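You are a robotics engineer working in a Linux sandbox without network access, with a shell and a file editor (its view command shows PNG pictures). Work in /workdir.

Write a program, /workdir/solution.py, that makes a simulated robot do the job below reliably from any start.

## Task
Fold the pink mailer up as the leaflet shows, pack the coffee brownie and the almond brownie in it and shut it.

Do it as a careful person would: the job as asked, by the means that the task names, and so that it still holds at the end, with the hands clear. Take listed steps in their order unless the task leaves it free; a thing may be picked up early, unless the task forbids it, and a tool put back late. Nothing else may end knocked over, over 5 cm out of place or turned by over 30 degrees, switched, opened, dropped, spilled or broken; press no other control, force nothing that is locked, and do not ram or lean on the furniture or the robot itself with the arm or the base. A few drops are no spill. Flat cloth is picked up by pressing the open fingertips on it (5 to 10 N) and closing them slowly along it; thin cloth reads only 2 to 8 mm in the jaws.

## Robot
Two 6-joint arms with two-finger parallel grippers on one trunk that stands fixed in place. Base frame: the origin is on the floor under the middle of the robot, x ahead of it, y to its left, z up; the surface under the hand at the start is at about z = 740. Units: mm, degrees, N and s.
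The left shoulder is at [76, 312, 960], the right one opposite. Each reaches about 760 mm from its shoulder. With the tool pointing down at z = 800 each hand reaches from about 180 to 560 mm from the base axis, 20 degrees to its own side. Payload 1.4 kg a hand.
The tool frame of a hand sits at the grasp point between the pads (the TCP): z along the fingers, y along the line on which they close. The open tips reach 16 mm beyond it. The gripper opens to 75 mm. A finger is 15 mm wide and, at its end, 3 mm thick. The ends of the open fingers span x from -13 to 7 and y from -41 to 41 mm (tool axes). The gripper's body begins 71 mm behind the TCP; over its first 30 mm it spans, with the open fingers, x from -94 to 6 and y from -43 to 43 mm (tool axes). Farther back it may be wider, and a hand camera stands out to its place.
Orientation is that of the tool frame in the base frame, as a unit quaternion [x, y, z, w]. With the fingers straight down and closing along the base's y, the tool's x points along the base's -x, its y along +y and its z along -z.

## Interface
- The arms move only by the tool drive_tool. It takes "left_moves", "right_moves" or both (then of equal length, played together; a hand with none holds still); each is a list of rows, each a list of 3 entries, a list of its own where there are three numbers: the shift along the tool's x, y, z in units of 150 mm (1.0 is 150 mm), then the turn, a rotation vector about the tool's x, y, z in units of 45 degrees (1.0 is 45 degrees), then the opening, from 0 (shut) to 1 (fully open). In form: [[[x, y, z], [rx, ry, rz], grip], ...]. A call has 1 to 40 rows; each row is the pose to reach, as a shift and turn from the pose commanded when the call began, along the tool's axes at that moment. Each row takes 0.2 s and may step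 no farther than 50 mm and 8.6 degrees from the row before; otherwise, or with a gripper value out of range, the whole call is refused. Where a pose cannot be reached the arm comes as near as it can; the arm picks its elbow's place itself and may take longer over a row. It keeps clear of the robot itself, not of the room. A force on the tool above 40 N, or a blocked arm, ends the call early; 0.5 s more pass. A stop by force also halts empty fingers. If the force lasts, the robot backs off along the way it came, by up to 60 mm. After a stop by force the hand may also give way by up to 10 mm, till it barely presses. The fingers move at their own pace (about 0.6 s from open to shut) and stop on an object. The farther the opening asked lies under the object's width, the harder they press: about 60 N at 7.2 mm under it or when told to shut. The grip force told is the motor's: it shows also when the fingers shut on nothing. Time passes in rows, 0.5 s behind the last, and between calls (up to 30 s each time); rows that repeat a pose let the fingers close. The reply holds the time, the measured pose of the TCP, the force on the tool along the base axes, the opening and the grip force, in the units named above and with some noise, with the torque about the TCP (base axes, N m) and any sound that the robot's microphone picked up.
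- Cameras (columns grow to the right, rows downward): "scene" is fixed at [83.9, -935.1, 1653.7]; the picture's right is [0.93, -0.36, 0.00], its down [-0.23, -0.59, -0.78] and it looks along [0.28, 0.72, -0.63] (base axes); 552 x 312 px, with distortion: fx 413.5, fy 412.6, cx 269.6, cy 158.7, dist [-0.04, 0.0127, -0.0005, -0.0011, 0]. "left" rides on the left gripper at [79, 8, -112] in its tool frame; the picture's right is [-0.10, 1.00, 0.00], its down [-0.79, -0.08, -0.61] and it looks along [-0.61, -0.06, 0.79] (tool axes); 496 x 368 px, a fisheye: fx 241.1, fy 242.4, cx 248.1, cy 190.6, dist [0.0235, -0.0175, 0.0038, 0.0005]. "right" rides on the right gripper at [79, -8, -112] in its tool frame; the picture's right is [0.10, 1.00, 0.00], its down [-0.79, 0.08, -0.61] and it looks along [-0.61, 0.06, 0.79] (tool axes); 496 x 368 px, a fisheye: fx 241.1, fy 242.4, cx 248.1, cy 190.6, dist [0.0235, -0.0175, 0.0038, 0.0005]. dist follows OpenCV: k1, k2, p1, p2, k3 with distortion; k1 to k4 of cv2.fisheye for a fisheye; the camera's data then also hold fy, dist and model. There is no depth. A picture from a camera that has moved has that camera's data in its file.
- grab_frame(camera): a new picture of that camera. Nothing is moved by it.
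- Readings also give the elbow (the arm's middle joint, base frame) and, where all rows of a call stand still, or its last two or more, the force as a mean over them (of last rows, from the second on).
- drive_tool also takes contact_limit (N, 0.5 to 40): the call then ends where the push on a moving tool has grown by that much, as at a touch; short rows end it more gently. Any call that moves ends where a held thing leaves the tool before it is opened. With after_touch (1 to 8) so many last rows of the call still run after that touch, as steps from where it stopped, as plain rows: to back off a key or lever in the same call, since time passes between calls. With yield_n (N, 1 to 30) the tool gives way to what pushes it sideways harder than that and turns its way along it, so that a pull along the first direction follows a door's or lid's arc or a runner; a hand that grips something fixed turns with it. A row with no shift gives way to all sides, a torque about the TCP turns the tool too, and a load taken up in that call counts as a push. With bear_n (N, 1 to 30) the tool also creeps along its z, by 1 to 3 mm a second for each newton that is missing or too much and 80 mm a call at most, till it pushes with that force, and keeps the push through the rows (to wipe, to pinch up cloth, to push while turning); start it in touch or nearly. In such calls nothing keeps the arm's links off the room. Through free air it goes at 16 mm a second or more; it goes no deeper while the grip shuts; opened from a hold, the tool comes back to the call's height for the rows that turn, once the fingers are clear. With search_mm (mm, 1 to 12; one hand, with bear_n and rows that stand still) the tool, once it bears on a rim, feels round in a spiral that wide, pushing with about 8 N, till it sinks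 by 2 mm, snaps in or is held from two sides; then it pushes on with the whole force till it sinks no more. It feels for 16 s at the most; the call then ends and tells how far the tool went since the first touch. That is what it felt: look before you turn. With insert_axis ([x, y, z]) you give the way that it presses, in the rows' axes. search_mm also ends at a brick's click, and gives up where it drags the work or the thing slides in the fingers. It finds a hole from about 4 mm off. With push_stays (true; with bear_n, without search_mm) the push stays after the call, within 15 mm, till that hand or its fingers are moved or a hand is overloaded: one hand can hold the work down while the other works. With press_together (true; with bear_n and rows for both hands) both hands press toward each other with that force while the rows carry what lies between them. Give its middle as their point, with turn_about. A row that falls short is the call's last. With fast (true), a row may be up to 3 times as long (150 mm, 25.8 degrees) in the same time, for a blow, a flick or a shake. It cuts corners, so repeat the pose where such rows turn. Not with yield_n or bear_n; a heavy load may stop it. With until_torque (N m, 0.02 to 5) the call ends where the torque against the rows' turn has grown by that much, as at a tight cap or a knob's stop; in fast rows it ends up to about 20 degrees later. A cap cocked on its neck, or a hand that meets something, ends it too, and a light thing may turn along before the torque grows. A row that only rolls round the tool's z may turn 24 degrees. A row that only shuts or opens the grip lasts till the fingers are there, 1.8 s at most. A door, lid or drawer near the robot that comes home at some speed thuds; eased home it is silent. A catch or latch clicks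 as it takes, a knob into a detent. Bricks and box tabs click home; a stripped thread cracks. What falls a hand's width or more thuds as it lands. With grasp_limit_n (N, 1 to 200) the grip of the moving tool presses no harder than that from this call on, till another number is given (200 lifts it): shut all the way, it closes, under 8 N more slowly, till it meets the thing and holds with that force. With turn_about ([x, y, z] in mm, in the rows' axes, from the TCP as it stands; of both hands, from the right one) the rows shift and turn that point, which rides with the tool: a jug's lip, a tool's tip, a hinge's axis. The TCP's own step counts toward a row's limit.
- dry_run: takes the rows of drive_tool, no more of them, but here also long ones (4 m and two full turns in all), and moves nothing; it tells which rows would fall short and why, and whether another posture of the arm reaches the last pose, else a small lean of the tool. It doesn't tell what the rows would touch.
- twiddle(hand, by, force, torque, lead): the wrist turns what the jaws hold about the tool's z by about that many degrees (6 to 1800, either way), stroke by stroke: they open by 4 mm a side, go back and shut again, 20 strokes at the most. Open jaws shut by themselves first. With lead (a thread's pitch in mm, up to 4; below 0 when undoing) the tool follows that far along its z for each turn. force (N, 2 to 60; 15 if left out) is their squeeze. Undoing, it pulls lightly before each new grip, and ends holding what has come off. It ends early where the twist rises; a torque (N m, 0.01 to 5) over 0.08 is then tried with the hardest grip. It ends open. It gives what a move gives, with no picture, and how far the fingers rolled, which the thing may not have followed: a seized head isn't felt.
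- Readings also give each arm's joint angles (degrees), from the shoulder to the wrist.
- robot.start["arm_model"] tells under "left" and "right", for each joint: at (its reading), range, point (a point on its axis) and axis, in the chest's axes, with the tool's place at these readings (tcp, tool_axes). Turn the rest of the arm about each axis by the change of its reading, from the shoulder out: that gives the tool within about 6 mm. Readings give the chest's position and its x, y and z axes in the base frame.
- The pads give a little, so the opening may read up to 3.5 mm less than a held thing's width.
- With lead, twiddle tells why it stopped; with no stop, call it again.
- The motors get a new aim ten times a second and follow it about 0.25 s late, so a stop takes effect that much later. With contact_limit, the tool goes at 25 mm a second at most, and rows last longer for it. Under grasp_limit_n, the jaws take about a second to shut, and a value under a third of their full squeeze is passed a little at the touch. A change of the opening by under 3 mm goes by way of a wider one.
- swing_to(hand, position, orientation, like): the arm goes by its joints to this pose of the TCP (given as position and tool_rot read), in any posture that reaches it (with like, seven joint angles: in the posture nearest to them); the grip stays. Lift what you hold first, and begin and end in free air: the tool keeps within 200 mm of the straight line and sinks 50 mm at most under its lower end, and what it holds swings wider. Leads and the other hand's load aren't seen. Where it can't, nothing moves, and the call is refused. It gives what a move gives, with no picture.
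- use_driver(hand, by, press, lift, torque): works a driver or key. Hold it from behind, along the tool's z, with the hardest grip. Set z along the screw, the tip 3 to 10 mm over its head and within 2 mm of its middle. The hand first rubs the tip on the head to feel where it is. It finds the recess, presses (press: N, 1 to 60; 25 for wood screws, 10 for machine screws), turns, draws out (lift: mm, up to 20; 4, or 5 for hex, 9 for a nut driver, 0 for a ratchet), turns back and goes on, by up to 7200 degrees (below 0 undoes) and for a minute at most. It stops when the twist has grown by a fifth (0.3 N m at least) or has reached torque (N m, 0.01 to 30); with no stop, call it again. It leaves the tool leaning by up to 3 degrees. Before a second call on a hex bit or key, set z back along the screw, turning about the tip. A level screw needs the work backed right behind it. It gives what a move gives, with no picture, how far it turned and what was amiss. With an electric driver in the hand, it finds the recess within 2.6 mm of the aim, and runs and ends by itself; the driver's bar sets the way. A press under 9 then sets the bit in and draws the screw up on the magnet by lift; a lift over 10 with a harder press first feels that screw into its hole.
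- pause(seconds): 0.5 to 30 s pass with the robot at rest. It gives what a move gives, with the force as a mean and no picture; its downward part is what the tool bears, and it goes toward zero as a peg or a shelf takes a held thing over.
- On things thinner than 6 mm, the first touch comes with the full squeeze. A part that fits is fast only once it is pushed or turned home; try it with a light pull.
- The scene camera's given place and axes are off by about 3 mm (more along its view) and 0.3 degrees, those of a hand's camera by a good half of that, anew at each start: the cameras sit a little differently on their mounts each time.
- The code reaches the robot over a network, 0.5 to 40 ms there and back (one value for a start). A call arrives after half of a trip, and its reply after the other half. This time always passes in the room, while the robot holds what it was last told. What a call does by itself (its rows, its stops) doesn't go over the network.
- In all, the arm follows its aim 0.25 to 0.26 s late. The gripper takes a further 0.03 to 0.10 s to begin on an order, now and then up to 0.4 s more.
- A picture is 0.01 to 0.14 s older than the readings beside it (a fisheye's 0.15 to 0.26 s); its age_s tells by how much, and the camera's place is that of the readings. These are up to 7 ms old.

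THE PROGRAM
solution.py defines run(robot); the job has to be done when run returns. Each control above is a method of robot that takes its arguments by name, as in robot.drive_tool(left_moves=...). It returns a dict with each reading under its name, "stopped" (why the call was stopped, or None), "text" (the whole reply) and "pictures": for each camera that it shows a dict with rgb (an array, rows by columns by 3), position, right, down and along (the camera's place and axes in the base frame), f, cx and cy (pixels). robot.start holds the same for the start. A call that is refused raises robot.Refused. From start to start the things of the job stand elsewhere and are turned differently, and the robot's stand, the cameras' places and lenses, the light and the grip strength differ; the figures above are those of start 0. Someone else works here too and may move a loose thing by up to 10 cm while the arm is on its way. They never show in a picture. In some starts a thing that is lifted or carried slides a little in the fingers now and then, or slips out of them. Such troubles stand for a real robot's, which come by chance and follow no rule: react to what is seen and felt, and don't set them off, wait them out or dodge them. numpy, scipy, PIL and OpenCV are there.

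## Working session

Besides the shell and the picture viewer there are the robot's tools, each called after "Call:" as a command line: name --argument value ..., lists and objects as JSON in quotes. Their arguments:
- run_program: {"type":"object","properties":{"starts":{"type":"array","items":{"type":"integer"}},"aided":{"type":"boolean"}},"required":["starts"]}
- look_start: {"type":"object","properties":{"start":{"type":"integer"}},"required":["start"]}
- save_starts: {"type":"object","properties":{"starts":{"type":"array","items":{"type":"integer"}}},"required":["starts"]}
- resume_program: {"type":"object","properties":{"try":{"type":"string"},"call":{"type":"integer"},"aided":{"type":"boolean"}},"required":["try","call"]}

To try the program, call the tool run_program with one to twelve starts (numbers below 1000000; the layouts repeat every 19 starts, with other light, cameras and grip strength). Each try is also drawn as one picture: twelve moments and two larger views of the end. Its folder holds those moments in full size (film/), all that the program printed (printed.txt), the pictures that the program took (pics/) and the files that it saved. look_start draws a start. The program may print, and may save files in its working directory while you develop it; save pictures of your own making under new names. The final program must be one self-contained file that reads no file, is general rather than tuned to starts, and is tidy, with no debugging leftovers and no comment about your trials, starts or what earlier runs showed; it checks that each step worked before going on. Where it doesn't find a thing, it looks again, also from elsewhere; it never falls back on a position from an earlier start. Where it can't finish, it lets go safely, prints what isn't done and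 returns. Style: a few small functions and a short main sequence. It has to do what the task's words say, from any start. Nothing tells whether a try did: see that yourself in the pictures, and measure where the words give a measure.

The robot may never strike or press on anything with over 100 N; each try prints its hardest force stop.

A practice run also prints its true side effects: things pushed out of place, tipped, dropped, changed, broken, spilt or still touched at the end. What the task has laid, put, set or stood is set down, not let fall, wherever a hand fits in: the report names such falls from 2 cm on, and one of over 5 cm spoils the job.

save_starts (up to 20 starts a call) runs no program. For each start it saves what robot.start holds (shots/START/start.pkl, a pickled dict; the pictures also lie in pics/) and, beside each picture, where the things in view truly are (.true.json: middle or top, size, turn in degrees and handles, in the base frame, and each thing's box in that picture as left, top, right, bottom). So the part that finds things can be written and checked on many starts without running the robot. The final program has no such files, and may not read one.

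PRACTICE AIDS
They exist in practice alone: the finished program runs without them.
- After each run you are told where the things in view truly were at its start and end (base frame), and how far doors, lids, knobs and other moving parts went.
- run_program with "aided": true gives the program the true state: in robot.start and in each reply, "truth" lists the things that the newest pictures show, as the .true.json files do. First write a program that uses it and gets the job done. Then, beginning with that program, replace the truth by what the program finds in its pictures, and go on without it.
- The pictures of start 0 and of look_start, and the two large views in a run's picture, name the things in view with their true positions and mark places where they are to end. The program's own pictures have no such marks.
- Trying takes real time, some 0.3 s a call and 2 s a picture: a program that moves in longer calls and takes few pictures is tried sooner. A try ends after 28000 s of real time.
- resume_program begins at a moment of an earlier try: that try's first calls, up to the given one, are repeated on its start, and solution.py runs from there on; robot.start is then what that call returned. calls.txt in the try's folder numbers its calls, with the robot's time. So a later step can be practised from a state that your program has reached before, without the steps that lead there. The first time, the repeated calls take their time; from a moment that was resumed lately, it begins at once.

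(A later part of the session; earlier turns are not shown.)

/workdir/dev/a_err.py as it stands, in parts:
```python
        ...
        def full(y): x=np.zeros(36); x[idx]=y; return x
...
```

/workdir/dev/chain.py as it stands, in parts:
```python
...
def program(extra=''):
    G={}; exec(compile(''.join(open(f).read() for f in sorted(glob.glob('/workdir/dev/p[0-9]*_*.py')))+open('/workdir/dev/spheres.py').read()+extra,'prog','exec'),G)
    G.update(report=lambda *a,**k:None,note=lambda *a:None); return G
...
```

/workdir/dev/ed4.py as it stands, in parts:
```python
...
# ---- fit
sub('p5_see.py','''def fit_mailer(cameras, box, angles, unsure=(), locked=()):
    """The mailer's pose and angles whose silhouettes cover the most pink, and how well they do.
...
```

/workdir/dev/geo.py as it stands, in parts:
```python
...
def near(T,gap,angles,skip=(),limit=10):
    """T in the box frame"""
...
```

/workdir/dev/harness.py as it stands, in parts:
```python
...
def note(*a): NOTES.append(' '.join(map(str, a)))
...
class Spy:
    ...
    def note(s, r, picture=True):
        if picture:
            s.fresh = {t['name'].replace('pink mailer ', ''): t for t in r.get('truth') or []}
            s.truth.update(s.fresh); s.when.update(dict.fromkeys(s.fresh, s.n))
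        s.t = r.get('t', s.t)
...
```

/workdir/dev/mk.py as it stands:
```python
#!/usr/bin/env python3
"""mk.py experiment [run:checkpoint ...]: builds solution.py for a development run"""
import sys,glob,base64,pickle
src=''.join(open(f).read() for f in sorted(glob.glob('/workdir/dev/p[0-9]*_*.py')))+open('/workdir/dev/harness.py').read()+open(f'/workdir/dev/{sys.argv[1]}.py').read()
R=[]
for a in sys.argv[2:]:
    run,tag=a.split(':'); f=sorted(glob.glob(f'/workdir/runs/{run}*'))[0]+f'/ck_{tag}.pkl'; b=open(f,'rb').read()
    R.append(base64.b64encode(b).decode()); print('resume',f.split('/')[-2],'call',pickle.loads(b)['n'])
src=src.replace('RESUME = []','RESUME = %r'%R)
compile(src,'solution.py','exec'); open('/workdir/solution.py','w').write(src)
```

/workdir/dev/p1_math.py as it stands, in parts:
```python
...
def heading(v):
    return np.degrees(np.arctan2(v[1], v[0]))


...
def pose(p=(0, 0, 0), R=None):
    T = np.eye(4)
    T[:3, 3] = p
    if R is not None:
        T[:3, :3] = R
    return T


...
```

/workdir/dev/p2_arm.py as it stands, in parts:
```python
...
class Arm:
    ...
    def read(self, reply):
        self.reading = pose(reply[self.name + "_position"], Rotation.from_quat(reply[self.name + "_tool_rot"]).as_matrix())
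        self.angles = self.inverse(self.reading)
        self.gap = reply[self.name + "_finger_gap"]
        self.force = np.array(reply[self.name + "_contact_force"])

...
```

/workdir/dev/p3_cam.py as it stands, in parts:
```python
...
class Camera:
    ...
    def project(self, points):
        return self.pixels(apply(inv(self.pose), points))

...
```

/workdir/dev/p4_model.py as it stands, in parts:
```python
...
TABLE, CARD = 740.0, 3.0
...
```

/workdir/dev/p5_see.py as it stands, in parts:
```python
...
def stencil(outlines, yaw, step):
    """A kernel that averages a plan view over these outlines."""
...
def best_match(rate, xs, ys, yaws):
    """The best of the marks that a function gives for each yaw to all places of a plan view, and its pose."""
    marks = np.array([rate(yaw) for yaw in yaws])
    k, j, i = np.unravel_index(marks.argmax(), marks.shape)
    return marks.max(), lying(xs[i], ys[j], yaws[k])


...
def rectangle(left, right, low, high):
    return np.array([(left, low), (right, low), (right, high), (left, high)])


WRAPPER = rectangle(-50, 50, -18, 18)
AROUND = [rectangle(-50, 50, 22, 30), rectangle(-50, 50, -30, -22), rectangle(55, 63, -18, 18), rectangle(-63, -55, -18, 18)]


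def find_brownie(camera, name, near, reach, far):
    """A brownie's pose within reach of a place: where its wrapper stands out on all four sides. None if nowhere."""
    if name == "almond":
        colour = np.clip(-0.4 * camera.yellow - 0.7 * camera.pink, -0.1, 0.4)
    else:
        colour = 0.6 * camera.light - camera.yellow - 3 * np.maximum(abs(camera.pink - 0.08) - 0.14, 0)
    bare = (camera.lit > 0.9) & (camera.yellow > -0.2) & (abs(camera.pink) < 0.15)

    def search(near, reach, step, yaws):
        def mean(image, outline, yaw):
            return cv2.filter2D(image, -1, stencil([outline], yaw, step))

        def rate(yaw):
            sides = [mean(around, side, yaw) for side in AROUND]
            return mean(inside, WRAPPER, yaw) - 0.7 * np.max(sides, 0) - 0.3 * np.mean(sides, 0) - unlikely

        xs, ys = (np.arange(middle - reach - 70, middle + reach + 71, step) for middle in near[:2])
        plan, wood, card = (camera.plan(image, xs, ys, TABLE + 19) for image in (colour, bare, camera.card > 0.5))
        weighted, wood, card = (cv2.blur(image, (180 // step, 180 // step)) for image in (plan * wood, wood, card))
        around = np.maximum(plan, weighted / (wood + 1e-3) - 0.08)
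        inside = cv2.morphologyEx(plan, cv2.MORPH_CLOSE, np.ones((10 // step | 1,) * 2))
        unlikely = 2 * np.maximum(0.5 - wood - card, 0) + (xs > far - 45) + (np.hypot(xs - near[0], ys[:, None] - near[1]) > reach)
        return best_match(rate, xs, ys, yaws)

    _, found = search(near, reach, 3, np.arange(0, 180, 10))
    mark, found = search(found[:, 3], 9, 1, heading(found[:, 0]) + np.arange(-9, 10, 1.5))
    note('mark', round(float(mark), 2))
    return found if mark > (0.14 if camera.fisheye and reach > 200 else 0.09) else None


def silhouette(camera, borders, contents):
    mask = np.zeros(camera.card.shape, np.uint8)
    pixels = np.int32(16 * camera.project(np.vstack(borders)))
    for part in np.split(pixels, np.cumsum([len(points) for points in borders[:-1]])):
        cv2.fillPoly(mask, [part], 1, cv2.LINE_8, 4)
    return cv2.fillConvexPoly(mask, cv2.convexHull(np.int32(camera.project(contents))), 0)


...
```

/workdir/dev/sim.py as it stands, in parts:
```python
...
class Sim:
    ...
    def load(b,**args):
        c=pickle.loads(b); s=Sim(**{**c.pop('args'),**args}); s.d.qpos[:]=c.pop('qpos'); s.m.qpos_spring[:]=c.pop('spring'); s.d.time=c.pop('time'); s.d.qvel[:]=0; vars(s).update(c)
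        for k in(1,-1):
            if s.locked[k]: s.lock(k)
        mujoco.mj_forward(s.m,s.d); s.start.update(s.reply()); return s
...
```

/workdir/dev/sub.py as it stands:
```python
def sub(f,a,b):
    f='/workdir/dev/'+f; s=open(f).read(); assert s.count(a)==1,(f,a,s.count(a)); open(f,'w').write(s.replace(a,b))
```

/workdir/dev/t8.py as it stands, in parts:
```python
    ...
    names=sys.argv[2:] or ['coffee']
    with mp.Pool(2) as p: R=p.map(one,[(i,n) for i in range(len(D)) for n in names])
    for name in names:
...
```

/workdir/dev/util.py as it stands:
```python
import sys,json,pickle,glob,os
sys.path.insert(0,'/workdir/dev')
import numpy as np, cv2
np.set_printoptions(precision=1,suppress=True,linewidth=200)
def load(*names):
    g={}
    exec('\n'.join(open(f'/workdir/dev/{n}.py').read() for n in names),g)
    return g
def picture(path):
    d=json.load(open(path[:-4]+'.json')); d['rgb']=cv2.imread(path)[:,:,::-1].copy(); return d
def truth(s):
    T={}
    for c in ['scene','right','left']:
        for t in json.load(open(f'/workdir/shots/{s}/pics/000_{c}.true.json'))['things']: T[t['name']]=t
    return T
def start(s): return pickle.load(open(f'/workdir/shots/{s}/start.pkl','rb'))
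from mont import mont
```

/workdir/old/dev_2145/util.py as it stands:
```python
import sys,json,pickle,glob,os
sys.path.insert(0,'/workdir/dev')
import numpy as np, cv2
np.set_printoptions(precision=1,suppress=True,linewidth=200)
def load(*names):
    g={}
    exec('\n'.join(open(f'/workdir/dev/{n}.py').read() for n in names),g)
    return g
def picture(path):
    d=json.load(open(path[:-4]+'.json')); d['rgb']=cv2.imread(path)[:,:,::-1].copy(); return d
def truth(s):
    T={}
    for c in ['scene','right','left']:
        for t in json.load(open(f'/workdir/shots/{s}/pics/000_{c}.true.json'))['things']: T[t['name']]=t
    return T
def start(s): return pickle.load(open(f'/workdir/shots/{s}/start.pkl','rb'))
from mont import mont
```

```bash
cd /workdir/dev; cat > t15.py <<'EOF'
import pickle,sys,numpy as np,cv2
from chain import program
P=program(''); D=pickle.load(open('/workdir/v/set.pkl','rb'))
kind=sys.argv[1]; tiles=[]
for i,d in enumerate(D):
    if d['kind']!=kind or d['true']['coffee'] is None: continue
    c=P['Camera'](d['pic'])
    if d['pose'] is not None: c.pose=d['pose']
    t=d['true']['coffee']; T=P['lying'](t[0],t[1],t[3])
    v=c.pose[:3,2]; near=(c.pose[:3,3]+v*(740-c.pose[2,3])/v[2])[:2]
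    if kind!='scene' and np.linalg.norm(t[:2]-near)>(130 if kind=='close' else 260): continue
    g=np.dstack([*np.meshgrid(np.arange(-80,80),np.arange(-45,45)),np.full((90,160),17.5)])
    im=cv2.remap(d['pic']['rgb'],np.float32(c.project(P['apply'](T,g))),None,cv2.INTER_LINEAR)
    cv2.putText(im,f"{i} {d['run'].replace('_start','/')}",(2,10),0,0.35,(255,255,0)); tiles.append(im)
print(len(tiles))
n=8; tiles+= [tiles[0]*0]*(-len(tiles)%n)
cv2.imwrite('/workdir/v/m.png',np.vstack([np.hstack(tiles[i:i+n]) for i in range(0,len(tiles),n)])[...,::-1])
EOF
python3 t15.py close
```

```text
33
```

View /workdir/v/m.png

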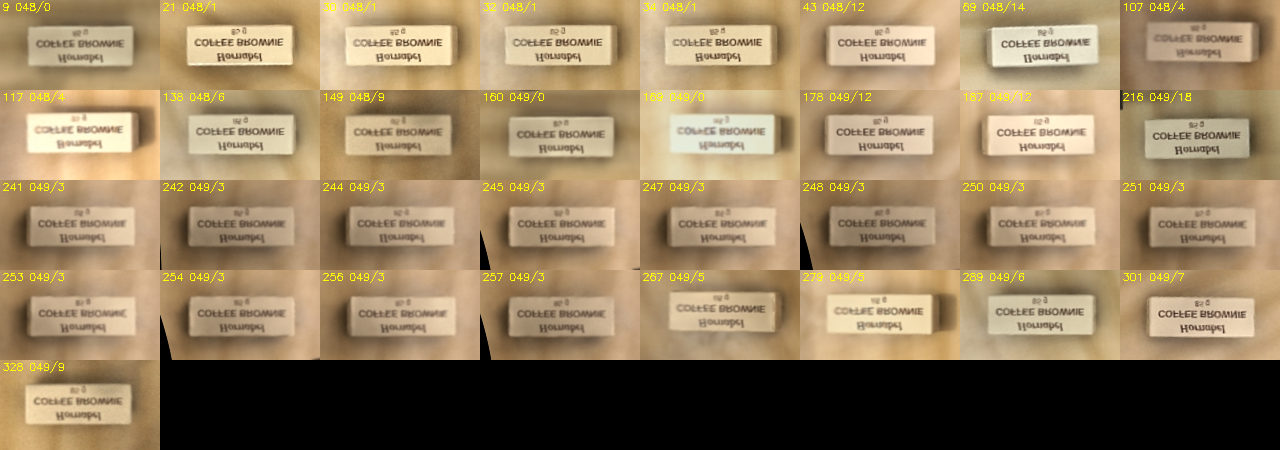

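```bash
cd /workdir/dev; python3 - <<'EOF'
import re
s=open('p5_see.py').read()
f=s[s.index('def find_brownie'):s.index('def silhouette')]
old='''        around = np.maximum(plan, weighted / (wood + 1e-3) - 0.08)
        inside = cv2.morphologyEx(plan, cv2.MORPH_CLOSE, np.ones((10 // step | 1,) * 2))
'''
new='''        lettering = np.minimum(cv2.morphologyEx(plan, cv2.MORPH_BLACKHAT, np.ones((10 // step | 1,) * 2)), 0.4)
        around = np.maximum(plan, weighted / (wood + 1e-3) - 0.08) + K * lettering
        inside = plan + (1 + K) * lettering
'''
assert old in f
open('/tmp/o1.py','w').write('K=1.5\n'+f.replace(old,new))
EOF
time python3 t8.py /tmp/o1.py coffee almond
```

```text
coffee scene hits 57 lowest ['shot4#0:0.13', 'shot13#0:0.16', '048/13#5:0.17', '048/13#81:0.17'] rms [5.9 4.4 3. ] | rejected 0
    miss 8 ['048/12#5:0.20[-11, 23, 0]', '048/12#79:0.20[-10, 23, 0]', '049/12#5:0.20[-11, 23, 0]', '049/12#76:0.20[-11, 23, 0]', 'shot7#0:0.07[117, 28, -42]'] | neg 0 [] accepted 7 t1.58
coffee view hits 49 lowest ['048/14#478:0.00', '049/0#491:0.00', '049/5#632:0.06', '049/12#514:0.16'] rms [4.2 2.7 3.2] | rejected 3
    miss 0 [] | neg 94 ['048/1#474:0.24', '048/4#472:0.15', '048/4#475:0.14', '049/8#98:0.14'] accepted 3 t0.64
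coffee close hits 22 lowest ['048/1#430:0.18', '048/1#443:0.19', '048/1#456:0.19', '049/5#120:0.22'] rms [3.6 2.  1.8] | rejected 0
    miss 12 ['049/3#103:0.15[20, 1, 2]', '049/3#107:0.11[39, -8, -33]', '049/3#115:0.15[19, 0, 0]', '049/3#118:0.11[40, -5, -33]', '049/3#124:0.16[21, 1, 2]'] | neg 34 ['048/14#88:0.09', '048/0#86:0.07', '048/2#98:0.07', '048/4#390:0.07'] accepted 12 t0.34
coffee other hits 6 lowest ['049/18#181:0.13', '049/8#264:0.13', '049/9#180:0.14', '049/2#186:0.16'] rms [3.9 2.5 6.6] | rejected 3
    miss 0 [] | neg 70 ['049/7#166:0.14', '049/0#178:0.13', '049/12#169:0.13', '049/12#261:0.13'] accepted 1 t0.60
almond scene hits 52 lowest ['shot6#0:0.10', '048/14#5:0.19', '048/14#79:0.19', 'shot14#0:0.20'] rms [5.7 5.1 3.6] | rejected 0
    miss 13 ['048/6#5:0.20[-22, 15, -14]', '048/6#78:0.20[-21, 15, -14]', '048/9#5:0.17[4, 16, 6]', '048/9#80:0.17[4, 16, 6]', '049/18#5:0.16[25, 14, -53]'] | neg 0 [] accepted 12 t1.58
almond view hits 67 lowest ['048/1#474:0.07', '048/16#111:0.20', '048/16#129:0.20', '048/16#102:0.21'] rms [2.4 3.  3.3] | rejected 1
    miss 1 ['048/4#475:0.24[-3, -8, -10]'] | neg 75 ['049/7#412:0.21', '048/1#419:0.20', '048/14#435:0.19', '049/5#96:0.16'] accepted 5 t0.63
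almond close hits 32 lowest ['048/4#390:0.39', '048/4#407:0.41', '048/14#416:0.42', '048/6#100:0.42'] rms [1.9 1.8 0.9] | rejected 0
    miss 0 [] | neg 36 ['048/4#436:0.11', '049/0#472:0.05', '049/5#611:0.04', '049/12#493:0.03'] accepted 1 t0.35
almond other hits 0 lowest [] rms  | rejected 0
    miss 0 [] | neg 76 ['048/16#60:0.22', '049/16#57:0.21', '048/1#412:0.18', '049/2#58:0.16'] accepted 5 t0.60
real	4m58.080s
user	9m1.088s
sys	0m2.722s
```

```bash
cd /workdir/dev; cat > t16.py <<'EOF'
import pickle,sys,numpy as np,cv2
from chain import program
P=program(''); D=pickle.load(open('/workdir/v/set.pkl','rb'))
rows=[]
for a in sys.argv[1:]:
    i=int(a) if a.isdigit() else next(i for i,d in enumerate(D) if f"{d['run'].replace('_start','/')}#{d['n']}"==a)
    d=D[i]; c=P['Camera'](d['pic'])
    if d['pose'] is not None: c.pose=d['pose']
    t=d['true']['coffee']; T=P['lying'](t[0],t[1],t[3])
    g=np.dstack([*np.meshgrid(np.arange(-120,120),np.arange(-60,60)),np.full((120,240),17.5)])
    px=np.float32(c.project(P['apply'](T,g))); R=lambda im:cv2.remap(im,px,None,cv2.INTER_LINEAR)
    colour = 0.6 * c.light - c.yellow - 3 * np.maximum(abs(c.pink - 0.08) - 0.14, 0)
    def G(im,s): im=R(np.float32(im)); return np.dstack([np.uint8(np.clip((im-np.median(im))*s+128,0,255))]*3)
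    rows.append(np.hstack([R(d['pic']['rgb']),G(colour,300),G(c.light,300),G(-c.yellow,600),G(c.pink,600)]))
    print(i,np.median(R(c.pink)),R(c.pink)[60,120])
cv2.imwrite('/workdir/v/m.png',np.vstack(rows)[...,::-1])
EOF
python3 t16.py 241 245 107 149 267 169 '048/14#478' '049/0#491'
```

```text
241 0.08251334 0.11426282
245 0.06242606 0.11235004
107 0.05681103 0.10280602
149 0.026795942 0.10013966
267 0.07026957 0.09486048
169 0.05100581 0.102282286
74 0.5121071 0.06274538
170 0.2962283 0.15062612
```

View /workdir/v/m.png

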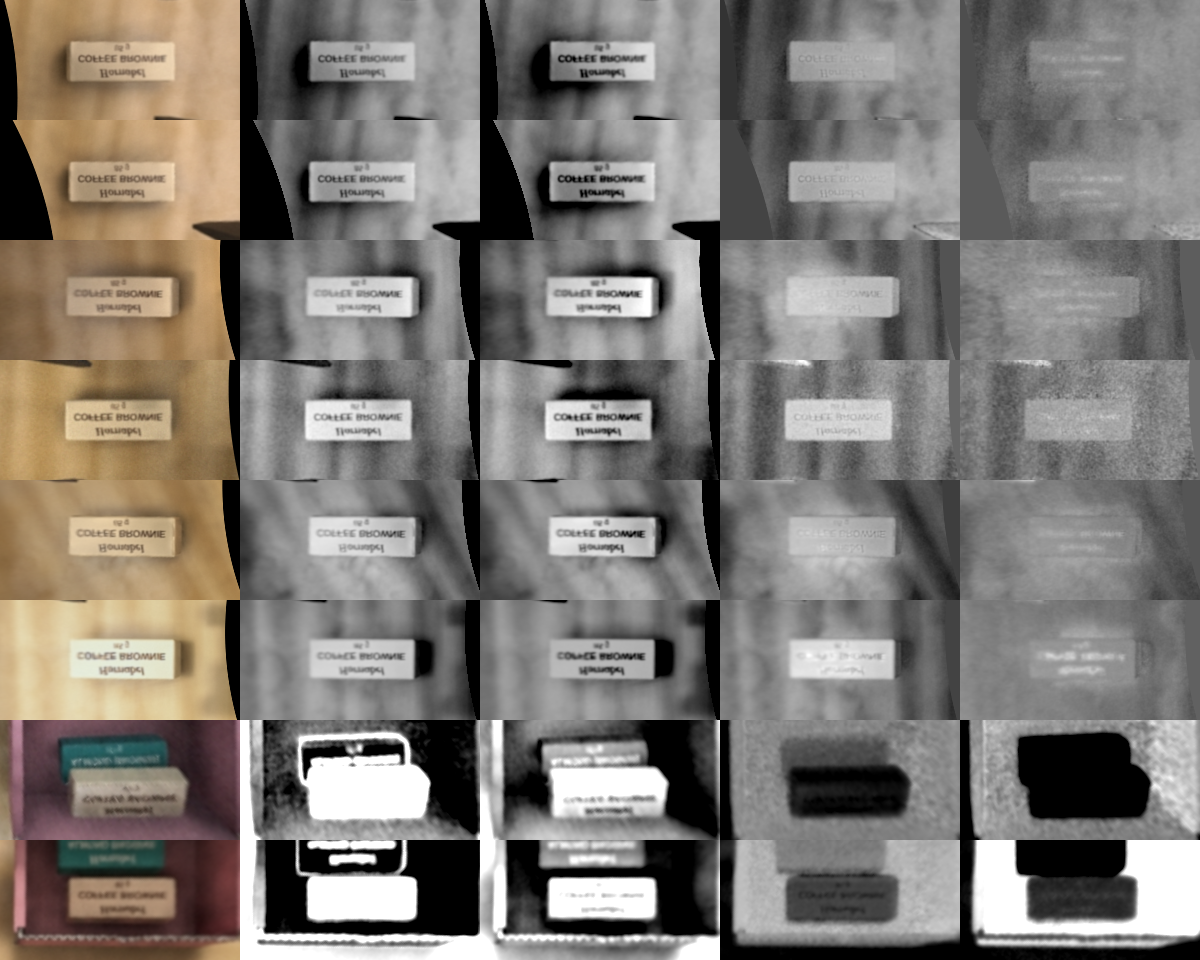

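```bash
cd /workdir/dev; sed -i "s/R=p.map(one,\[(i,n) for i in range(len(D)) for n in names\])/R=p.map(one,[(i,n) for i in range(len(D)) for n in names if D[i]['kind'] in __import__('os').environ.get('KINDS','scene view close other')])/" t8.py
cat > /tmp/o2.py <<'EOF'
NAME_LINE = rectangle(-46, 46, -4, 4)
def find_brownie(camera, name, near, reach, far):
    if name == "almond":
        colour = np.clip(-0.4 * camera.yellow - 0.7 * camera.pink, -0.1, 0.4)
    else:
        colour = 0.6 * camera.light - camera.yellow - 3 * np.maximum(abs(camera.pink - 0.08) - 0.14, 0)
    bare = (camera.lit > 0.9) & (camera.yellow > -0.2) & (abs(camera.pink) < 0.15)
    dark_print = cv2.morphologyEx(camera.light, cv2.MORPH_BLACKHAT, np.ones((9, 9))) * (abs(camera.pink - 0.12) < 0.2) * (camera.yellow > -0.35) * (name == "coffee")

    def search(near, reach, step, yaws):
        def mean(image, outline, yaw):
            return cv2.filter2D(image, -1, stencil([outline], yaw, step))

        def rate(yaw):
            sides = [mean(around, side, yaw) for side in AROUND]
            stands_out = mean(inside, WRAPPER, yaw) - 0.7 * np.max(sides, 0) - 0.3 * np.mean(sides, 0)
            return stands_out + np.minimum(mean(ink, NAME_LINE, yaw), 2 * mean(ink, WRAPPER, yaw)) - unlikely

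        xs, ys = (np.arange(middle - reach - 70, middle + reach + 71, step) for middle in near[:2])
        plan, ink, wood, card = (camera.plan(image, xs, ys, TABLE + 19) for image in (colour, np.clip(dark_print - 0.05, 0, 0.3), bare, camera.card > 0.5))
        weighted, wood, card = (cv2.blur(image, (180 // step, 180 // step)) for image in (plan * wood, wood, card))
        around = np.maximum(plan, weighted / (wood + 1e-3) - 0.08)
        inside = cv2.morphologyEx(plan, cv2.MORPH_CLOSE, np.ones((10 // step | 1,) * 2))
        unlikely = 2 * np.maximum(0.5 - wood - card, 0) + (xs > far - 45) + (np.hypot(xs - near[0], ys[:, None] - near[1]) > reach)
        return best_match(rate, xs, ys, yaws)

    _, found = search(near, reach, 3, np.arange(0, 180, 10))
    mark, found = search(found[:, 3], 9, 1, heading(found[:, 0]) + np.arange(-9, 10, 1.5))
    note('mark', round(float(mark), 2))
    return found if mark > (0.14 if camera.fisheye and reach > 200 else 0.09) else None
EOF
time python3 t8.py /tmp/o2.py coffee
```

```text
coffee scene hits 55 lowest ['shot4#0:0.16', 'shot10#0:0.17', 'shot13#0:0.18', '048/13#5:0.19'] rms [6.2 3.8 3.4] | rejected 0
    miss 10 ['048/12#5:0.21[-9, 23, 0]', '048/12#79:0.21[-11, 23, 0]', '049/12#5:0.21[-9, 23, 0]', '049/12#76:0.21[-11, 23, 0]', '049/8#5:0.22[312, 69, 81]'] | neg 0 [] accepted 9 t2.27
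coffee view hits 49 lowest ['048/4#472:0.18', '049/3#99:0.29', '048/0#124:0.31', '049/0#491:0.31'] rms [2.5 2.3 2. ] | rejected 0
    miss 0 [] | neg 94 ['048/1#474:0.32', '049/8#98:0.20', '048/4#475:0.15', '048/14#478:0.14'] accepted 4 t0.83
coffee close hits 22 lowest ['048/1#430:0.26', '048/1#443:0.26', '048/1#456:0.26', '049/5#611:0.28'] rms [3.2 1.8 1.7] | rejected 0
    miss 12 ['049/3#103:0.19[21, 1, 2]', '049/3#107:0.15[30, -3, -8]', '049/3#115:0.19[20, 1, 2]', '049/3#118:0.15[31, -4, -10]', '049/3#124:0.20[21, 1, 2]'] | neg 34 ['048/13#89:0.12', '049/13#89:0.12', '048/4#390:0.10', '049/18#87:0.10'] accepted 18 t0.46
coffee other hits 4 lowest ['049/18#181:0.14', '049/9#180:0.14', '049/2#186:0.18', '049/2#438:0.18'] rms [2.5 2.1 1.1] | rejected 0
    miss 0 [] | neg 72 ['049/16#179:0.19', '049/12#261:0.17', '049/13#381:0.17', '049/18#282:0.16'] accepted 10 t0.85
real	3m39.189s
user	6m10.024s
sys	0m1.964s
```

```bash
cd /workdir/dev; cat > t17.py <<'EOF'
import pickle,sys,numpy as np,cv2
from chain import program
P=program(''); D=pickle.load(open('/workdir/v/set.pkl','rb'))
rows=[]
for a in sys.argv[1:]:
    i=int(a) if a.isdigit() else next(i for i,d in enumerate(D) if f"{d['run'].replace('_start','/')}#{d['n']}"==a)
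    d=D[i]; c=P['Camera'](d['pic'])
    if d['pose'] is not None: c.pose=d['pose']
    bare = (c.lit > 0.9) & (c.yellow > -0.2) & (abs(c.pink) < 0.15)
    ink = cv2.morphologyEx(c.light, cv2.MORPH_BLACKHAT, np.ones((9, 9))) * (abs(c.pink - 0.12) < 0.2) * (c.yellow > -0.35)
    G=lambda im:np.dstack([np.uint8(np.clip(im*255,0,255))]*3)
    rows.append(cv2.resize(np.hstack([d['pic']['rgb'],G(bare*1.),G(np.clip(ink-0.05,0,.3)/.3)]),(1116,276)))
    print(d['true']['coffee'],d['far'])
cv2.imwrite('/workdir/v/m.png',np.vstack(rows)[...,::-1])
EOF
python3 t17.py 241 '048/1#474' '049/8#98' '048/13#89'
```

```text
[378. 382. 750. -10.   0.] 654
[459.  -1. 773.  87.   0.] 770
[ 549.  504.  750. -178.    0.] 752
[320.  462.5 750.  129.    0. ] 722
```

View /workdir/v/m.png

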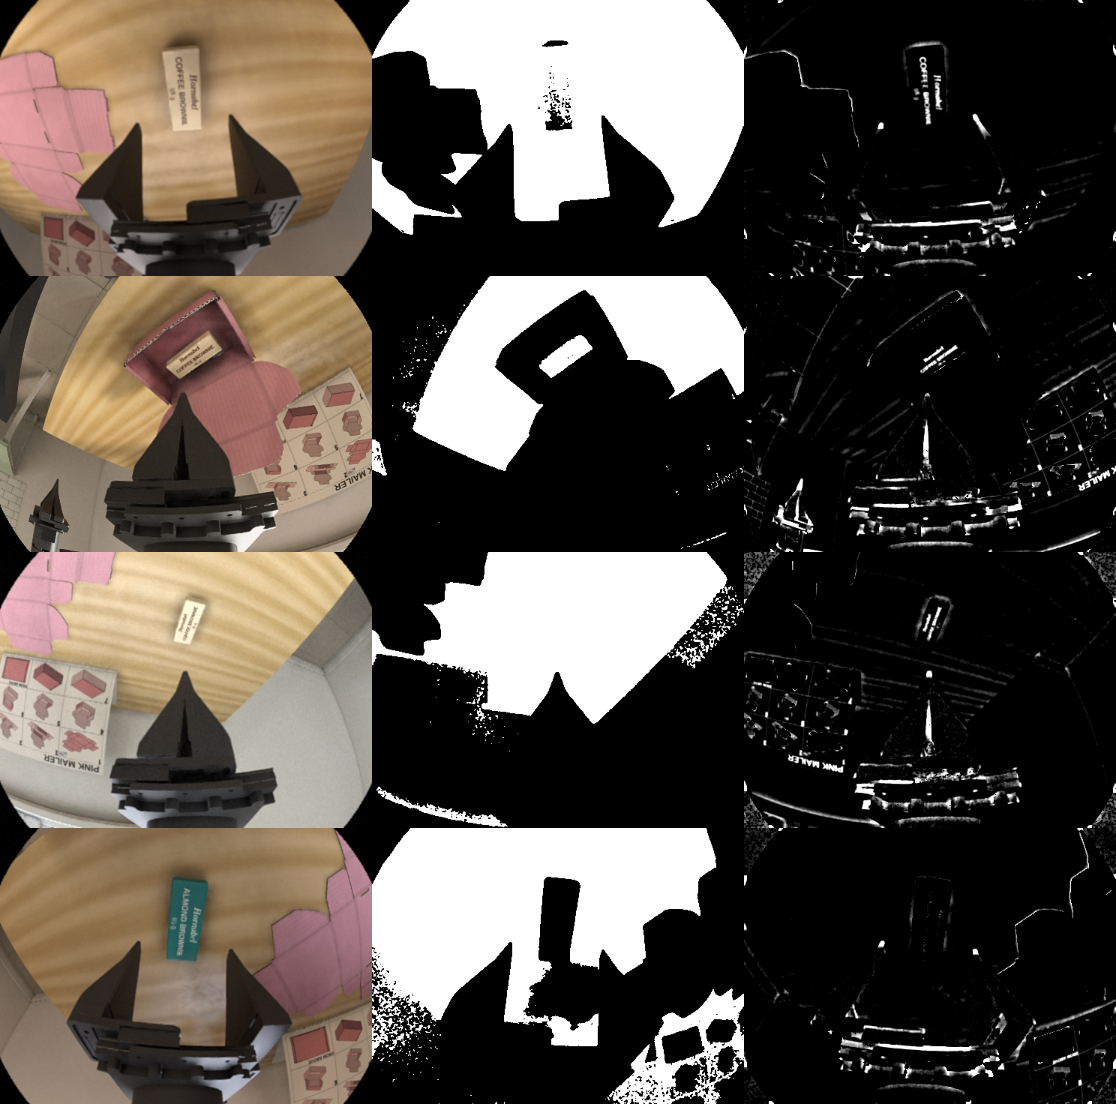

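```bash
cd /workdir/dev; sed -e 's/return stands_out + np.minimum(mean(ink, NAME_LINE, yaw), 2 \* mean(ink, WRAPPER, yaw))/return stands_out + 3 * np.min([mean(ink, part, yaw) for part in LETTERS], 0)/' -e 's/^NAME_LINE = .*/LETTERS = [rectangle(-45, -25, -4, 4), rectangle(25, 45, -4, 4), rectangle(-25, 25, -16, 16)]/' /tmp/o2.py > /tmp/o3.py;  time KINDS="view close other" python3 t8.py /tmp/o3.py coffee
```

```text
coffee scene hits 0 lowest [] rms  | rejected 0
    miss 0 [] | neg 0 [] accepted 0 tnan
coffee view hits 49 lowest ['048/14#481:0.12', '049/0#491:0.42', '048/0#124:0.44', '049/3#99:0.44'] rms [2.6 2.4 1.1] | rejected 1
    miss 0 [] | neg 94 ['048/1#474:0.53', '048/4#472:0.33', '048/9#97:0.26', '048/4#475:0.25'] accepted 13 t0.81
coffee close hits 34 lowest ['049/3#139:0.28', '049/3#107:0.29', '049/3#118:0.29', '049/3#150:0.29'] rms [2.8 1.5 0.8] | rejected 0
    miss 0 [] | neg 34 ['048/13#89:0.12', '049/13#89:0.12', '048/4#390:0.10', '049/18#87:0.10'] accepted 6 t0.49
coffee other hits 0 lowest [] rms  | rejected 0
    miss 0 [] | neg 76 ['049/8#158:0.56', '049/8#264:0.55', '049/13#381:0.52', '049/7#166:0.52'] accepted 24 t0.80
numpy/_core/fromnumeric.py:3860: RuntimeWarning: Mean of empty slice.
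  return _methods._mean(a, axis=axis, dtype=dtype,
numpy/_core/_methods.py:144: RuntimeWarning: invalid value encountered in scalar divide
  ret = ret.dtype.type(ret / rcount)

real	1m54.435s
user	3m37.541s
sys	0m0.944s
```

```bash
cd /workdir/dev; cat > t18.py <<'EOF'
import pickle,sys,numpy as np,cv2
from chain import program
P=program(open(sys.argv[1]).read()); D=pickle.load(open('/workdir/v/set.pkl','rb'))
tiles=[]
for a in sys.argv[2:]:
    i=int(a) if a.isdigit() else next(i for i,d in enumerate(D) if f"{d['run'].replace('_start','/')}#{d['n']}"==a)
    d=D[i]; c=P['Camera'](d['pic']); t=d['true']['coffee']
    if d['pose'] is not None: c.pose=d['pose']
    v=c.pose[:3,2]; near=(c.pose[:3,3]+v*(740-c.pose[2,3])/v[2])[:2]; reach=130 if d['kind']=='close' else 260
    if d['kind']=='scene': near,reach=[450,0],620
    elif t is not None and d['kind']!='other' and np.linalg.norm(t[:2]-near)<reach: near=t[:2]+[20,-15]
    m=[]; P['note']=lambda *a:m.append(a[1])
    T=P['find_brownie'](c,'coffee',near,reach,d['far']); im=d['pic']['rgb'].copy()
    if T is not None: cv2.polylines(im,[np.int32(c.project(P['apply'](T,np.pad(P['WRAPPER'],((0,0),(0,1)),constant_values=18))))],True,(0,0,255),1); print(a,m,T[:2,3],t,d['far'])
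    tiles.append(cv2.resize(im,(400,300)))
n=3; tiles+= [tiles[0]*0]*(-len(tiles)%n)
cv2.imwrite('/workdir/v/m.png',np.vstack([np.hstack(tiles[i:i+n]) for i in range(0,len(tiles),n)])[...,::-1])
EOF
python3 t18.py /tmp/o3.py '049/8#158' '049/13#381' '049/7#166' '048/4#472' '048/9#97' '048/14#481'
```

```text
049/8#158 [0.56] [533.8 455.5] [ 549.  504.  750. -178.    0.] 752
049/13#381 [0.52] [306.2 433. ] [320.  462.5 750.  129.    0. ] 722
049/7#166 [0.52] [383.9 396.9] [382.1 443.2 750.    2.    0. ] 642
048/4#472 [0.33] [497. -31.] [483. -22. 773.  90.   0.] 716
048/9#97 [0.26] [ 530.8 -492.5] [295.5 433.9 750.  175.    0. ] 592
```

View /workdir/v/m.png

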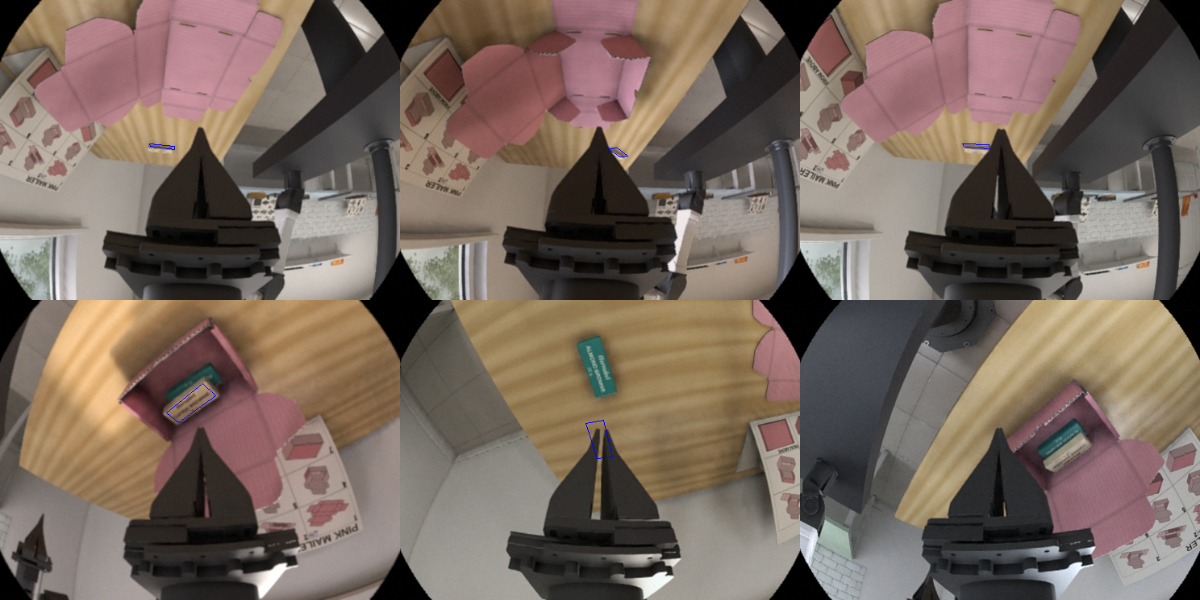

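```bash
cd /workdir/dev; cat > ed8.py <<'EOF'
from sub import sub
f='p5_see.py'
sub(f,'''rectangle(-63, -55, -18, 18)]
''','''rectangle(-63, -55, -18, 18)]
LETTERS = [rectangle(-45, -25, -4, 4), rectangle(25, 45, -4, 4), rectangle(-25, 25, -16, 16)]


def dark_print(camera):
    """Thin dark strokes on a pale ground, away from the fingers; only a hand's camera is near enough for them."""
    strokes = cv2.morphologyEx(camera.light, cv2.MORPH_BLACKHAT, np.ones((9, 9)))
    pale = (abs(camera.pink - 0.12) < 0.2) & (camera.yellow > -0.35) & (cv2.blur(camera.lit, (25, 25)) > 0.8)
    return np.clip(strokes - 0.05, 0, 0.3) * pale * camera.fisheye
''')
sub(f,'''where its wrapper stands out on all four sides. None if nowhere."""
    if name == "almond":
        colour = np.clip(-0.4 * camera.yellow - 0.7 * camera.pink, -0.1, 0.4)
    else:
        colour = 0.6 * camera.light - camera.yellow - 3 * np.maximum(abs(camera.pink - 0.08) - 0.14, 0)
''','''where its wrapper stands out on all four sides. None if nowhere."""
    if name == "almond":
        colour, strokes = np.clip(-0.4 * camera.yellow - 0.7 * camera.pink, -0.1, 0.4), 0 * camera.light
    else:
        colour, strokes = 0.6 * camera.light - camera.yellow - 3 * np.maximum(abs(camera.pink - 0.08) - 0.14, 0), dark_print(camera)
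''')
sub(f,'''            return mean(inside, WRAPPER, yaw) - 0.7 * np.max(sides, 0) - 0.3 * np.mean(sides, 0) - unlikely
''','''            lettered = np.min([mean(ink, part, yaw) for part in LETTERS], 0)
            return mean(inside, WRAPPER, yaw) - 0.7 * np.max(sides, 0) - 0.3 * np.mean(sides, 0) + 3 * lettered - unlikely
''')
sub(f,'''plan, wood, card = (camera.plan(image, xs, ys, TABLE + 19) for image in (colour, bare, camera.card > 0.5))''','''plan, ink, wood, card = (camera.plan(image, xs, ys, TABLE + 19) for image in (colour, strokes, bare, camera.card > 0.5))''')
sub(f,'''(0.14 if camera.fisheye and reach > 200 else 0.09)''','''(0.15 if camera.fisheye else 0.09)''')
EOF
python3 ed8.py; echo > /tmp/o0.py; time KINDS="view close" python3 t8.py /tmp/o0.py coffee almond 2>/dev/null | grep -A1 -E "view|close"; cd ..; python3 dev/chain.py 3 && python3 dev/mk.py all
```

```text
coffee view hits 49 lowest ['048/14#481:0.12', '049/0#491:0.41', '048/0#124:0.44', '049/3#99:0.44'] rms [2.6 2.4 1.1] | rejected 1
    miss 0 [] | neg 94 ['048/1#474:0.51', '048/4#472:0.33', '048/4#475:0.25', '048/14#478:0.20'] accepted 4 t0.84
coffee close hits 34 lowest ['049/3#139:0.28', '049/3#107:0.29', '049/3#118:0.29', '049/3#150:0.29'] rms [2.8 1.5 0.8] | rejected 0
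    miss 0 [] | neg 34 ['048/13#89:0.12', '049/13#89:0.12', '048/4#390:0.10', '049/18#87:0.10'] accepted 0 t0.51
--
almond view hits 67 lowest ['048/1#474:0.06', '048/16#102:0.18', '048/16#111:0.18', '048/16#121:0.18'] rms [2.5 3.1 4.6] | rejected 1
    miss 1 ['048/4#475:0.24[-3, -8, -10]'] | neg 75 ['048/1#419:0.16', '048/14#435:0.16', '049/7#412:0.16', '049/5#96:0.12'] accepted 4 t0.84
almond close hits 32 lowest ['048/4#390:0.32', '048/4#407:0.34', '048/14#416:0.35', '048/6#100:0.35'] rms [2.  1.8 0.9] | rejected 0
    miss 0 [] | neg 36 ['048/4#436:0.09', '049/5#611:0.04', '049/0#472:0.03', '049/12#493:0.03'] accepted 0 t0.51
3 F654 t721
   clear_table t46 limit=-7@set_down:3.10/13
real	2m52.551s
user	5m20.840s
sys	0m1.364s
```

Call:
run_program --starts '[1,3,4,6,8,10,11,13,14,15,17,18]' --aided true

```text
start 1: the program ran to its end; ended at 440 s after 240 calls; force stops 1, the hardest at 40 N; side effects: none; picture: runs/052_start1/film.png
truly, at the start (base frame, mm): pink mailer middle [492.0, 25.0, 741.0], turned 150.0 degrees; coffee brownie middle [476.0, 356.0, 750.0], turned -124.0 degrees; pink mailer inside top [490.0, 22.0, 743.0], turned 150.0 degrees; almond brownie middle [454.0, -319.0, 750.0], turned -42.0 degrees; pink mailer right lid wing middle [304.0, -80.0, 741.0], turned to 0.0 degrees (shut 90.0, open 0.0); pink mailer right back ear middle [340.0, 7.0, 741.0], turned to 0.0 degrees (shut 90.0, open 0.0); pink mailer lid middle [400.0, -134.0, 741.0], turned to -0.0 degrees (shut 90.0, open 0.0); pink mailer tuck flap middle [356.0, -211.0, 741.0], turned to -0.0 degrees (shut 90.0, open 0.0); pink mailer back wall middle [445.0, -55.0, 741.0], turned to -0.0 degrees (shut 90.0, open 0.0); pink mailer right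 wall top middle [349.0, 108.0, 741.0], turned to 0.0 degrees (shut 90.0, open 0.0); pink mailer right outer wall middle [379.0, 90.0, 741.0], turned to 0.0 degrees (shut 90.0, open 0.0); pink mailer right inner wall middle [319.0, 125.0, 741.0], turned to 0.0 degrees (shut 90.0, open 0.0); pink mailer left lid wing middle [495.0, -190.0, 741.0], turned to 0.0 degrees (shut 90.0, open 0.0); pink mailer right front ear middle [432.0, 166.0, 741.0], turned to -0.0 degrees (shut 90.0, open 0.0); pink mailer left back ear middle [552.0, -115.0, 741.0], turned to 0.0 degrees (shut 90.0, open 0.0); pink mailer front wall middle [538.0, 106.0, 741.0], turned to 0.0 degrees (shut 90.0, open 0.0)
truly, at the end (base frame, mm): pink mailer middle [364.0, 34.0, 742.0], turned -139.0 degrees; coffee brownie middle [383.0, 444.0, 750.0], turned 180.0 degrees; pink mailer inside top [366.0, 31.0, 743.0], turned -139.0 degrees; almond brownie middle [383.0, -445.0, 750.0], turned 0.0 degrees; pink mailer tuck flap middle [491.0, -112.0, 906.0], turned to -0.2 degrees (shut 90.0, open 0.0); pink mailer right lid wing middle [372.0, -143.0, 838.0], turned to 1.4 degrees (shut 90.0, open 0.0); pink mailer lid middle [455.0, -70.0, 837.0], turned to 0.8 degrees (shut 90.0, open 0.0); pink mailer left front ear middle [396.0, 184.0, 742.0], turned to 0.4 degrees (shut 90.0, open 0.0); pink mailer right back ear middle [324.0, -107.0, 765.0], turned to 1.2 degrees (shut 90.0, open 0.0); pink mailer left outer wall middle [462.0, 120.0, 742.0], turned to 0.1 degrees (shut 90.0, open 0.0); pink mailer left wall top middle [488.0, 143.0, 742.0], turned to 0.0 degrees (shut 90.0, open 0.0); pink mailer left lid wing middle [538.0, 2.0, 838.0], turned to 0.3 degrees (shut 90.0, open 0.0); pink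 mailer back wall middle [417.0, -27.0, 766.0], turned to 50.6 degrees (shut 90.0, open 0.0); pink mailer left inner wall middle [514.0, 165.0, 742.0], turned to 0.0 degrees (shut 90.0, open 0.0); pink mailer left back ear middle [509.0, 54.0, 765.0], turned to 0.1 degrees (shut 90.0, open 0.0); pink mailer front wall middle [303.0, 104.0, 742.0], turned to 0.1 degrees (shut 90.0, open 0.0)
truly, parts that move: pink mailer right lid wing turns from 90 (shut) to 0 (open) degrees: 0 at the start, 0 to 1.4 on the way, 1.4 at the end; pink mailer right back ear turns from 90 (shut) to 0 (open) degrees: 0 at the start, -0.3 to 8.9 on the way, 1.2 at the end; pink mailer lid turns from 90 (shut) to 0 (open) degrees: -0 at the start, -1.5 to 0.8 on the way, 0.8 at the end; pink mailer tuck flap turns from 90 (shut) to 0 (open) degrees: -0 at the start, -0.6 to -0 on the way, -0.2 at the end; pink mailer back wall turns from 90 (shut) to 0 (open) degrees: -0 at the start, -0 to 109 on the way, 50.6 at the end; pink mailer right wall top turns from 90 (shut) to 0 (open) degrees: 0 at the start, 0 to 1.2 on the way, 1.2 at the end; pink mailer right outer wall turns from 90 (shut) to 0 (open) degrees: 0 at the start, -0.1 to 0.3 on the way, -0.1 at the end; pink mailer right inner wall turns from 90 (shut) to 0 (open) degrees: 0 at the start, 0 to 0 on the way, 0 at the end
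TypeError("can't multiply sequence by non-int of type 'numpy.bool'")

start 3: the program ran to its end; ended at 1066 s after 509 calls; force stops 0; side effects: none; picture: runs/052_start3/film.png
truly, at the start (base frame, mm): pink mailer middle [332.0, 41.0, 741.0], turned -109.0 degrees; coffee brownie middle [382.0, 381.0, 750.0], turned -10.0 degrees; pink mailer inside top [336.0, 40.0, 743.0], turned -109.0 degrees; almond brownie middle [248.0, -312.0, 750.0], turned -37.0 degrees; pink mailer right outer wall middle [290.0, -82.0, 741.0], turned to 0.0 degrees (shut 90.0, open 0.0); pink mailer right wall top middle [279.0, -115.0, 741.0], turned to 0.0 degrees (shut 90.0, open 0.0); pink mailer right back ear middle [379.0, -104.0, 741.0], turned to 0.0 degrees (shut 90.0, open 0.0); pink mailer right inner wall middle [268.0, -147.0, 741.0], turned to 0.0 degrees (shut 90.0, open 0.0); pink mailer right front ear middle [206.0, -45.0, 741.0], turned to -0.0 degrees (shut 90.0, open 0.0); pink mailer back wall middle [420.0, 11.0, 741.0], turned to -0.0 degrees (shut 90.0, open 0.0); pink mailer right lid wing middle [472.0, -123.0, 741.0], turned to 0.0 degrees (shut 90.0, open 0.0); pink mailer front wall middle [245.0, 71.0, 741.0], turned to 0.0 degrees (shut 90.0, open 0.0); pink mailer left front ear middle [285.0, 187.0, 741.0], turned to -0.0 degrees (shut 90.0, open 0.0); pink mailer lid middle [507.0, -19.0, 741.0], turned to -0.0 degrees (shut 90.0, open 0.0); pink mailer left outer wall middle [375.0, 164.0, 741.0], turned to 0.0 degrees (shut 90.0, open 0.0); pink mailer left wall top middle [386.0, 197.0, 741.0], turned to 0.0 degrees (shut 90.0, open 0.0)
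truly, at the end (base frame, mm): pink mailer middle [445.0, 2.0, 741.0], turned -99.0 degrees; coffee brownie middle [427.0, 13.0, 753.0], turned -98.0 degrees; pink mailer inside top [449.0, 2.0, 743.0], turned -99.0 degrees; pink mailer right wall top middle [430.0, -92.0, 805.0], turned to 79.5 degrees (shut 90.0, open 0.0); pink mailer left wall top middle [460.0, 96.0, 805.0], turned to 79.7 degrees (shut 90.0, open 0.0); pink mailer right lid wing middle [427.0, -84.0, 801.0], turned to 88.5 degrees (shut 90.0, open 0.0); pink mailer left lid wing middle [454.0, 90.0, 801.0], turned to 88.6 degrees (shut 90.0, open 0.0); pink mailer left front ear middle [423.0, 102.0, 775.0], turned to 89.6 degrees (shut 90.0, open 0.0); pink mailer right outer wall middle [430.0, -95.0, 773.0], turned to 89.6 degrees (shut 90.0, open 0.0); pink mailer tuck flap middle [365.0, 15.0, 836.0], turned to 30.2 degrees (shut 90.0, open 0.0); pink mailer left outer wall middle [460.0, 100.0, 773.0], turned to 89.6 degrees (shut 90.0, open 0.0); pink mailer lid middle [448.0, 2.0, 823.0], turned to 70.5 degrees (shut 90.0, open 0.0); pink mailer front wall middle [381.0, 12.0, 773.0], turned to 83.7 degrees (shut 90.0, open 0.0); pink mailer back wall middle [505.0, -7.0, 773.0], turned to 91.2 degrees (shut 90.0, open 0.0); leaflet middle [751.0, -7.0, 873.0], turned -92.0 degrees
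truly, parts that move: pink mailer right outer wall turns from 90 (shut) to 0 (open) degrees: 0 at the start, -0.2 to 90.5 on the way, 89.6 at the end; pink mailer right wall top turns from 90 (shut) to 0 (open) degrees: 0 at the start, -2.5 to 83.1 on the way, 79.5 at the end; pink mailer right back ear turns from 90 (shut) to 0 (open) degrees: 0 at the start, -0.1 to 169.9 on the way, 89.6 at the end; pink mailer right inner wall turns from 90 (shut) to 0 (open) degrees: 0 at the start, 0 to 134.9 on the way, 99.9 at the end; pink mailer right front ear turns from 90 (shut) to 0 (open) degrees: -0 at the start, -14.2 to 172 on the way, 89.7 at the end; pink mailer back wall turns from 90 (shut) to 0 (open) degrees: -0 at the start, -0 to 129.1 on the way, 91.2 at the end; pink mailer right lid wing turns from 90 (shut) to 0 (open) degrees: 0 at the start, -1.2 to 94.2 on the way, 88.5 at the end; pink mailer front wall turns from 90 (shut) to 0 (open) degrees: 0 at the start, 0 to 141.8 on the way, 83.7 at the end
NotDone('the lid is not shut')

start 4: the program ran to its end; ended at 1242 s after 580 calls; force stops 0; side effects: none; picture: runs/052_start4/film.png
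truly, at the start (base frame, mm): pink mailer middle [408.0, -47.0, 741.0], turned -69.0 degrees; coffee brownie middle [520.0, 332.0, 750.0], turned -178.0 degrees; pink mailer inside top [412.0, -46.0, 743.0], turned -69.0 degrees; almond brownie middle [397.0, -311.0, 750.0], turned -173.0 degrees; pink mailer right front ear middle [366.0, -194.0, 741.0], turned to -0.0 degrees (shut 90.0, open 0.0); pink mailer right outer wall middle [454.0, -169.0, 741.0], turned to 0.0 degrees (shut 90.0, open 0.0); pink mailer front wall middle [321.0, -80.0, 741.0], turned to 0.0 degrees (shut 90.0, open 0.0); pink mailer right wall top middle [467.0, -201.0, 741.0], turned to 0.0 degrees (shut 90.0, open 0.0); pink mailer right inner wall middle [479.0, -233.0, 741.0], turned to 0.0 degrees (shut 90.0, open 0.0); pink mailer right back ear middle [537.0, -129.0, 741.0], turned to 0.0 degrees (shut 90.0, open 0.0); pink mailer back wall middle [495.0, -14.0, 741.0], turned to -0.0 degrees (shut 90.0, open 0.0); pink mailer left front ear middle [278.0, 35.0, 741.0], turned to -0.0 degrees (shut 90.0, open 0.0); pink mailer left outer wall middle [361.0, 74.0, 741.0], turned to 0.0 degrees (shut 90.0, open 0.0); pink mailer right lid wing middle [620.0, -84.0, 741.0], turned to 0.0 degrees (shut 90.0, open 0.0); pink mailer left wall top middle [349.0, 107.0, 741.0], turned to 0.0 degrees (shut 90.0, open 0.0); pink mailer left back ear middle [450.0, 100.0, 741.0], turned to 0.0 degrees (shut 90.0, open 0.0)
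truly, at the end (base frame, mm): pink mailer middle [573.0, -22.0, 741.0], turned -80.0 degrees; coffee brownie middle [539.0, -21.0, 753.0], turned 101.0 degrees; pink mailer inside top [577.0, -21.0, 743.0], turned -80.0 degrees; almond brownie middle [593.0, -15.0, 753.0], turned -79.0 degrees; pink mailer left wall top middle [557.0, 72.0, 804.0], turned to 93.6 degrees (shut 90.0, open 0.0); pink mailer left lid wing middle [595.0, 85.0, 862.0], turned to 52.0 degrees (shut 90.0, open 0.0); pink mailer left outer wall middle [556.0, 75.0, 773.0], turned to 89.6 degrees (shut 90.0, open 0.0); pink mailer left inner wall middle [557.0, 68.0, 773.0], turned to 85.7 degrees (shut 90.0, open 0.0); pink mailer front wall middle [513.0, -32.0, 773.0], turned to 91.0 degrees (shut 90.0, open 0.0); pink mailer tuck flap middle [597.0, -17.0, 931.0], turned to 66.2 degrees (shut 90.0, open 0.0); pink mailer right wall top middle [590.0, -115.0, 804.0], turned to 94.8 degrees (shut 90.0, open 0.0); pink mailer right lid wing middle [631.0, -115.0, 862.0], turned to 49.5 degrees (shut 90.0, open 0.0); pink mailer lid middle [631.0, -11.0, 864.0], turned to 12.0 degrees (shut 90.0, open 0.0); pink mailer right outer wall middle [590.0, -119.0, 773.0], turned to 89.6 degrees (shut 90.0, open 0.0); pink mailer right inner wall middle [589.0, -112.0, 773.0], turned to 84.5 degrees (shut 90.0, open 0.0); pink mailer back wall middle [636.0, -11.0, 773.0], turned to 85.4 degrees (shut 90.0, open 0.0)
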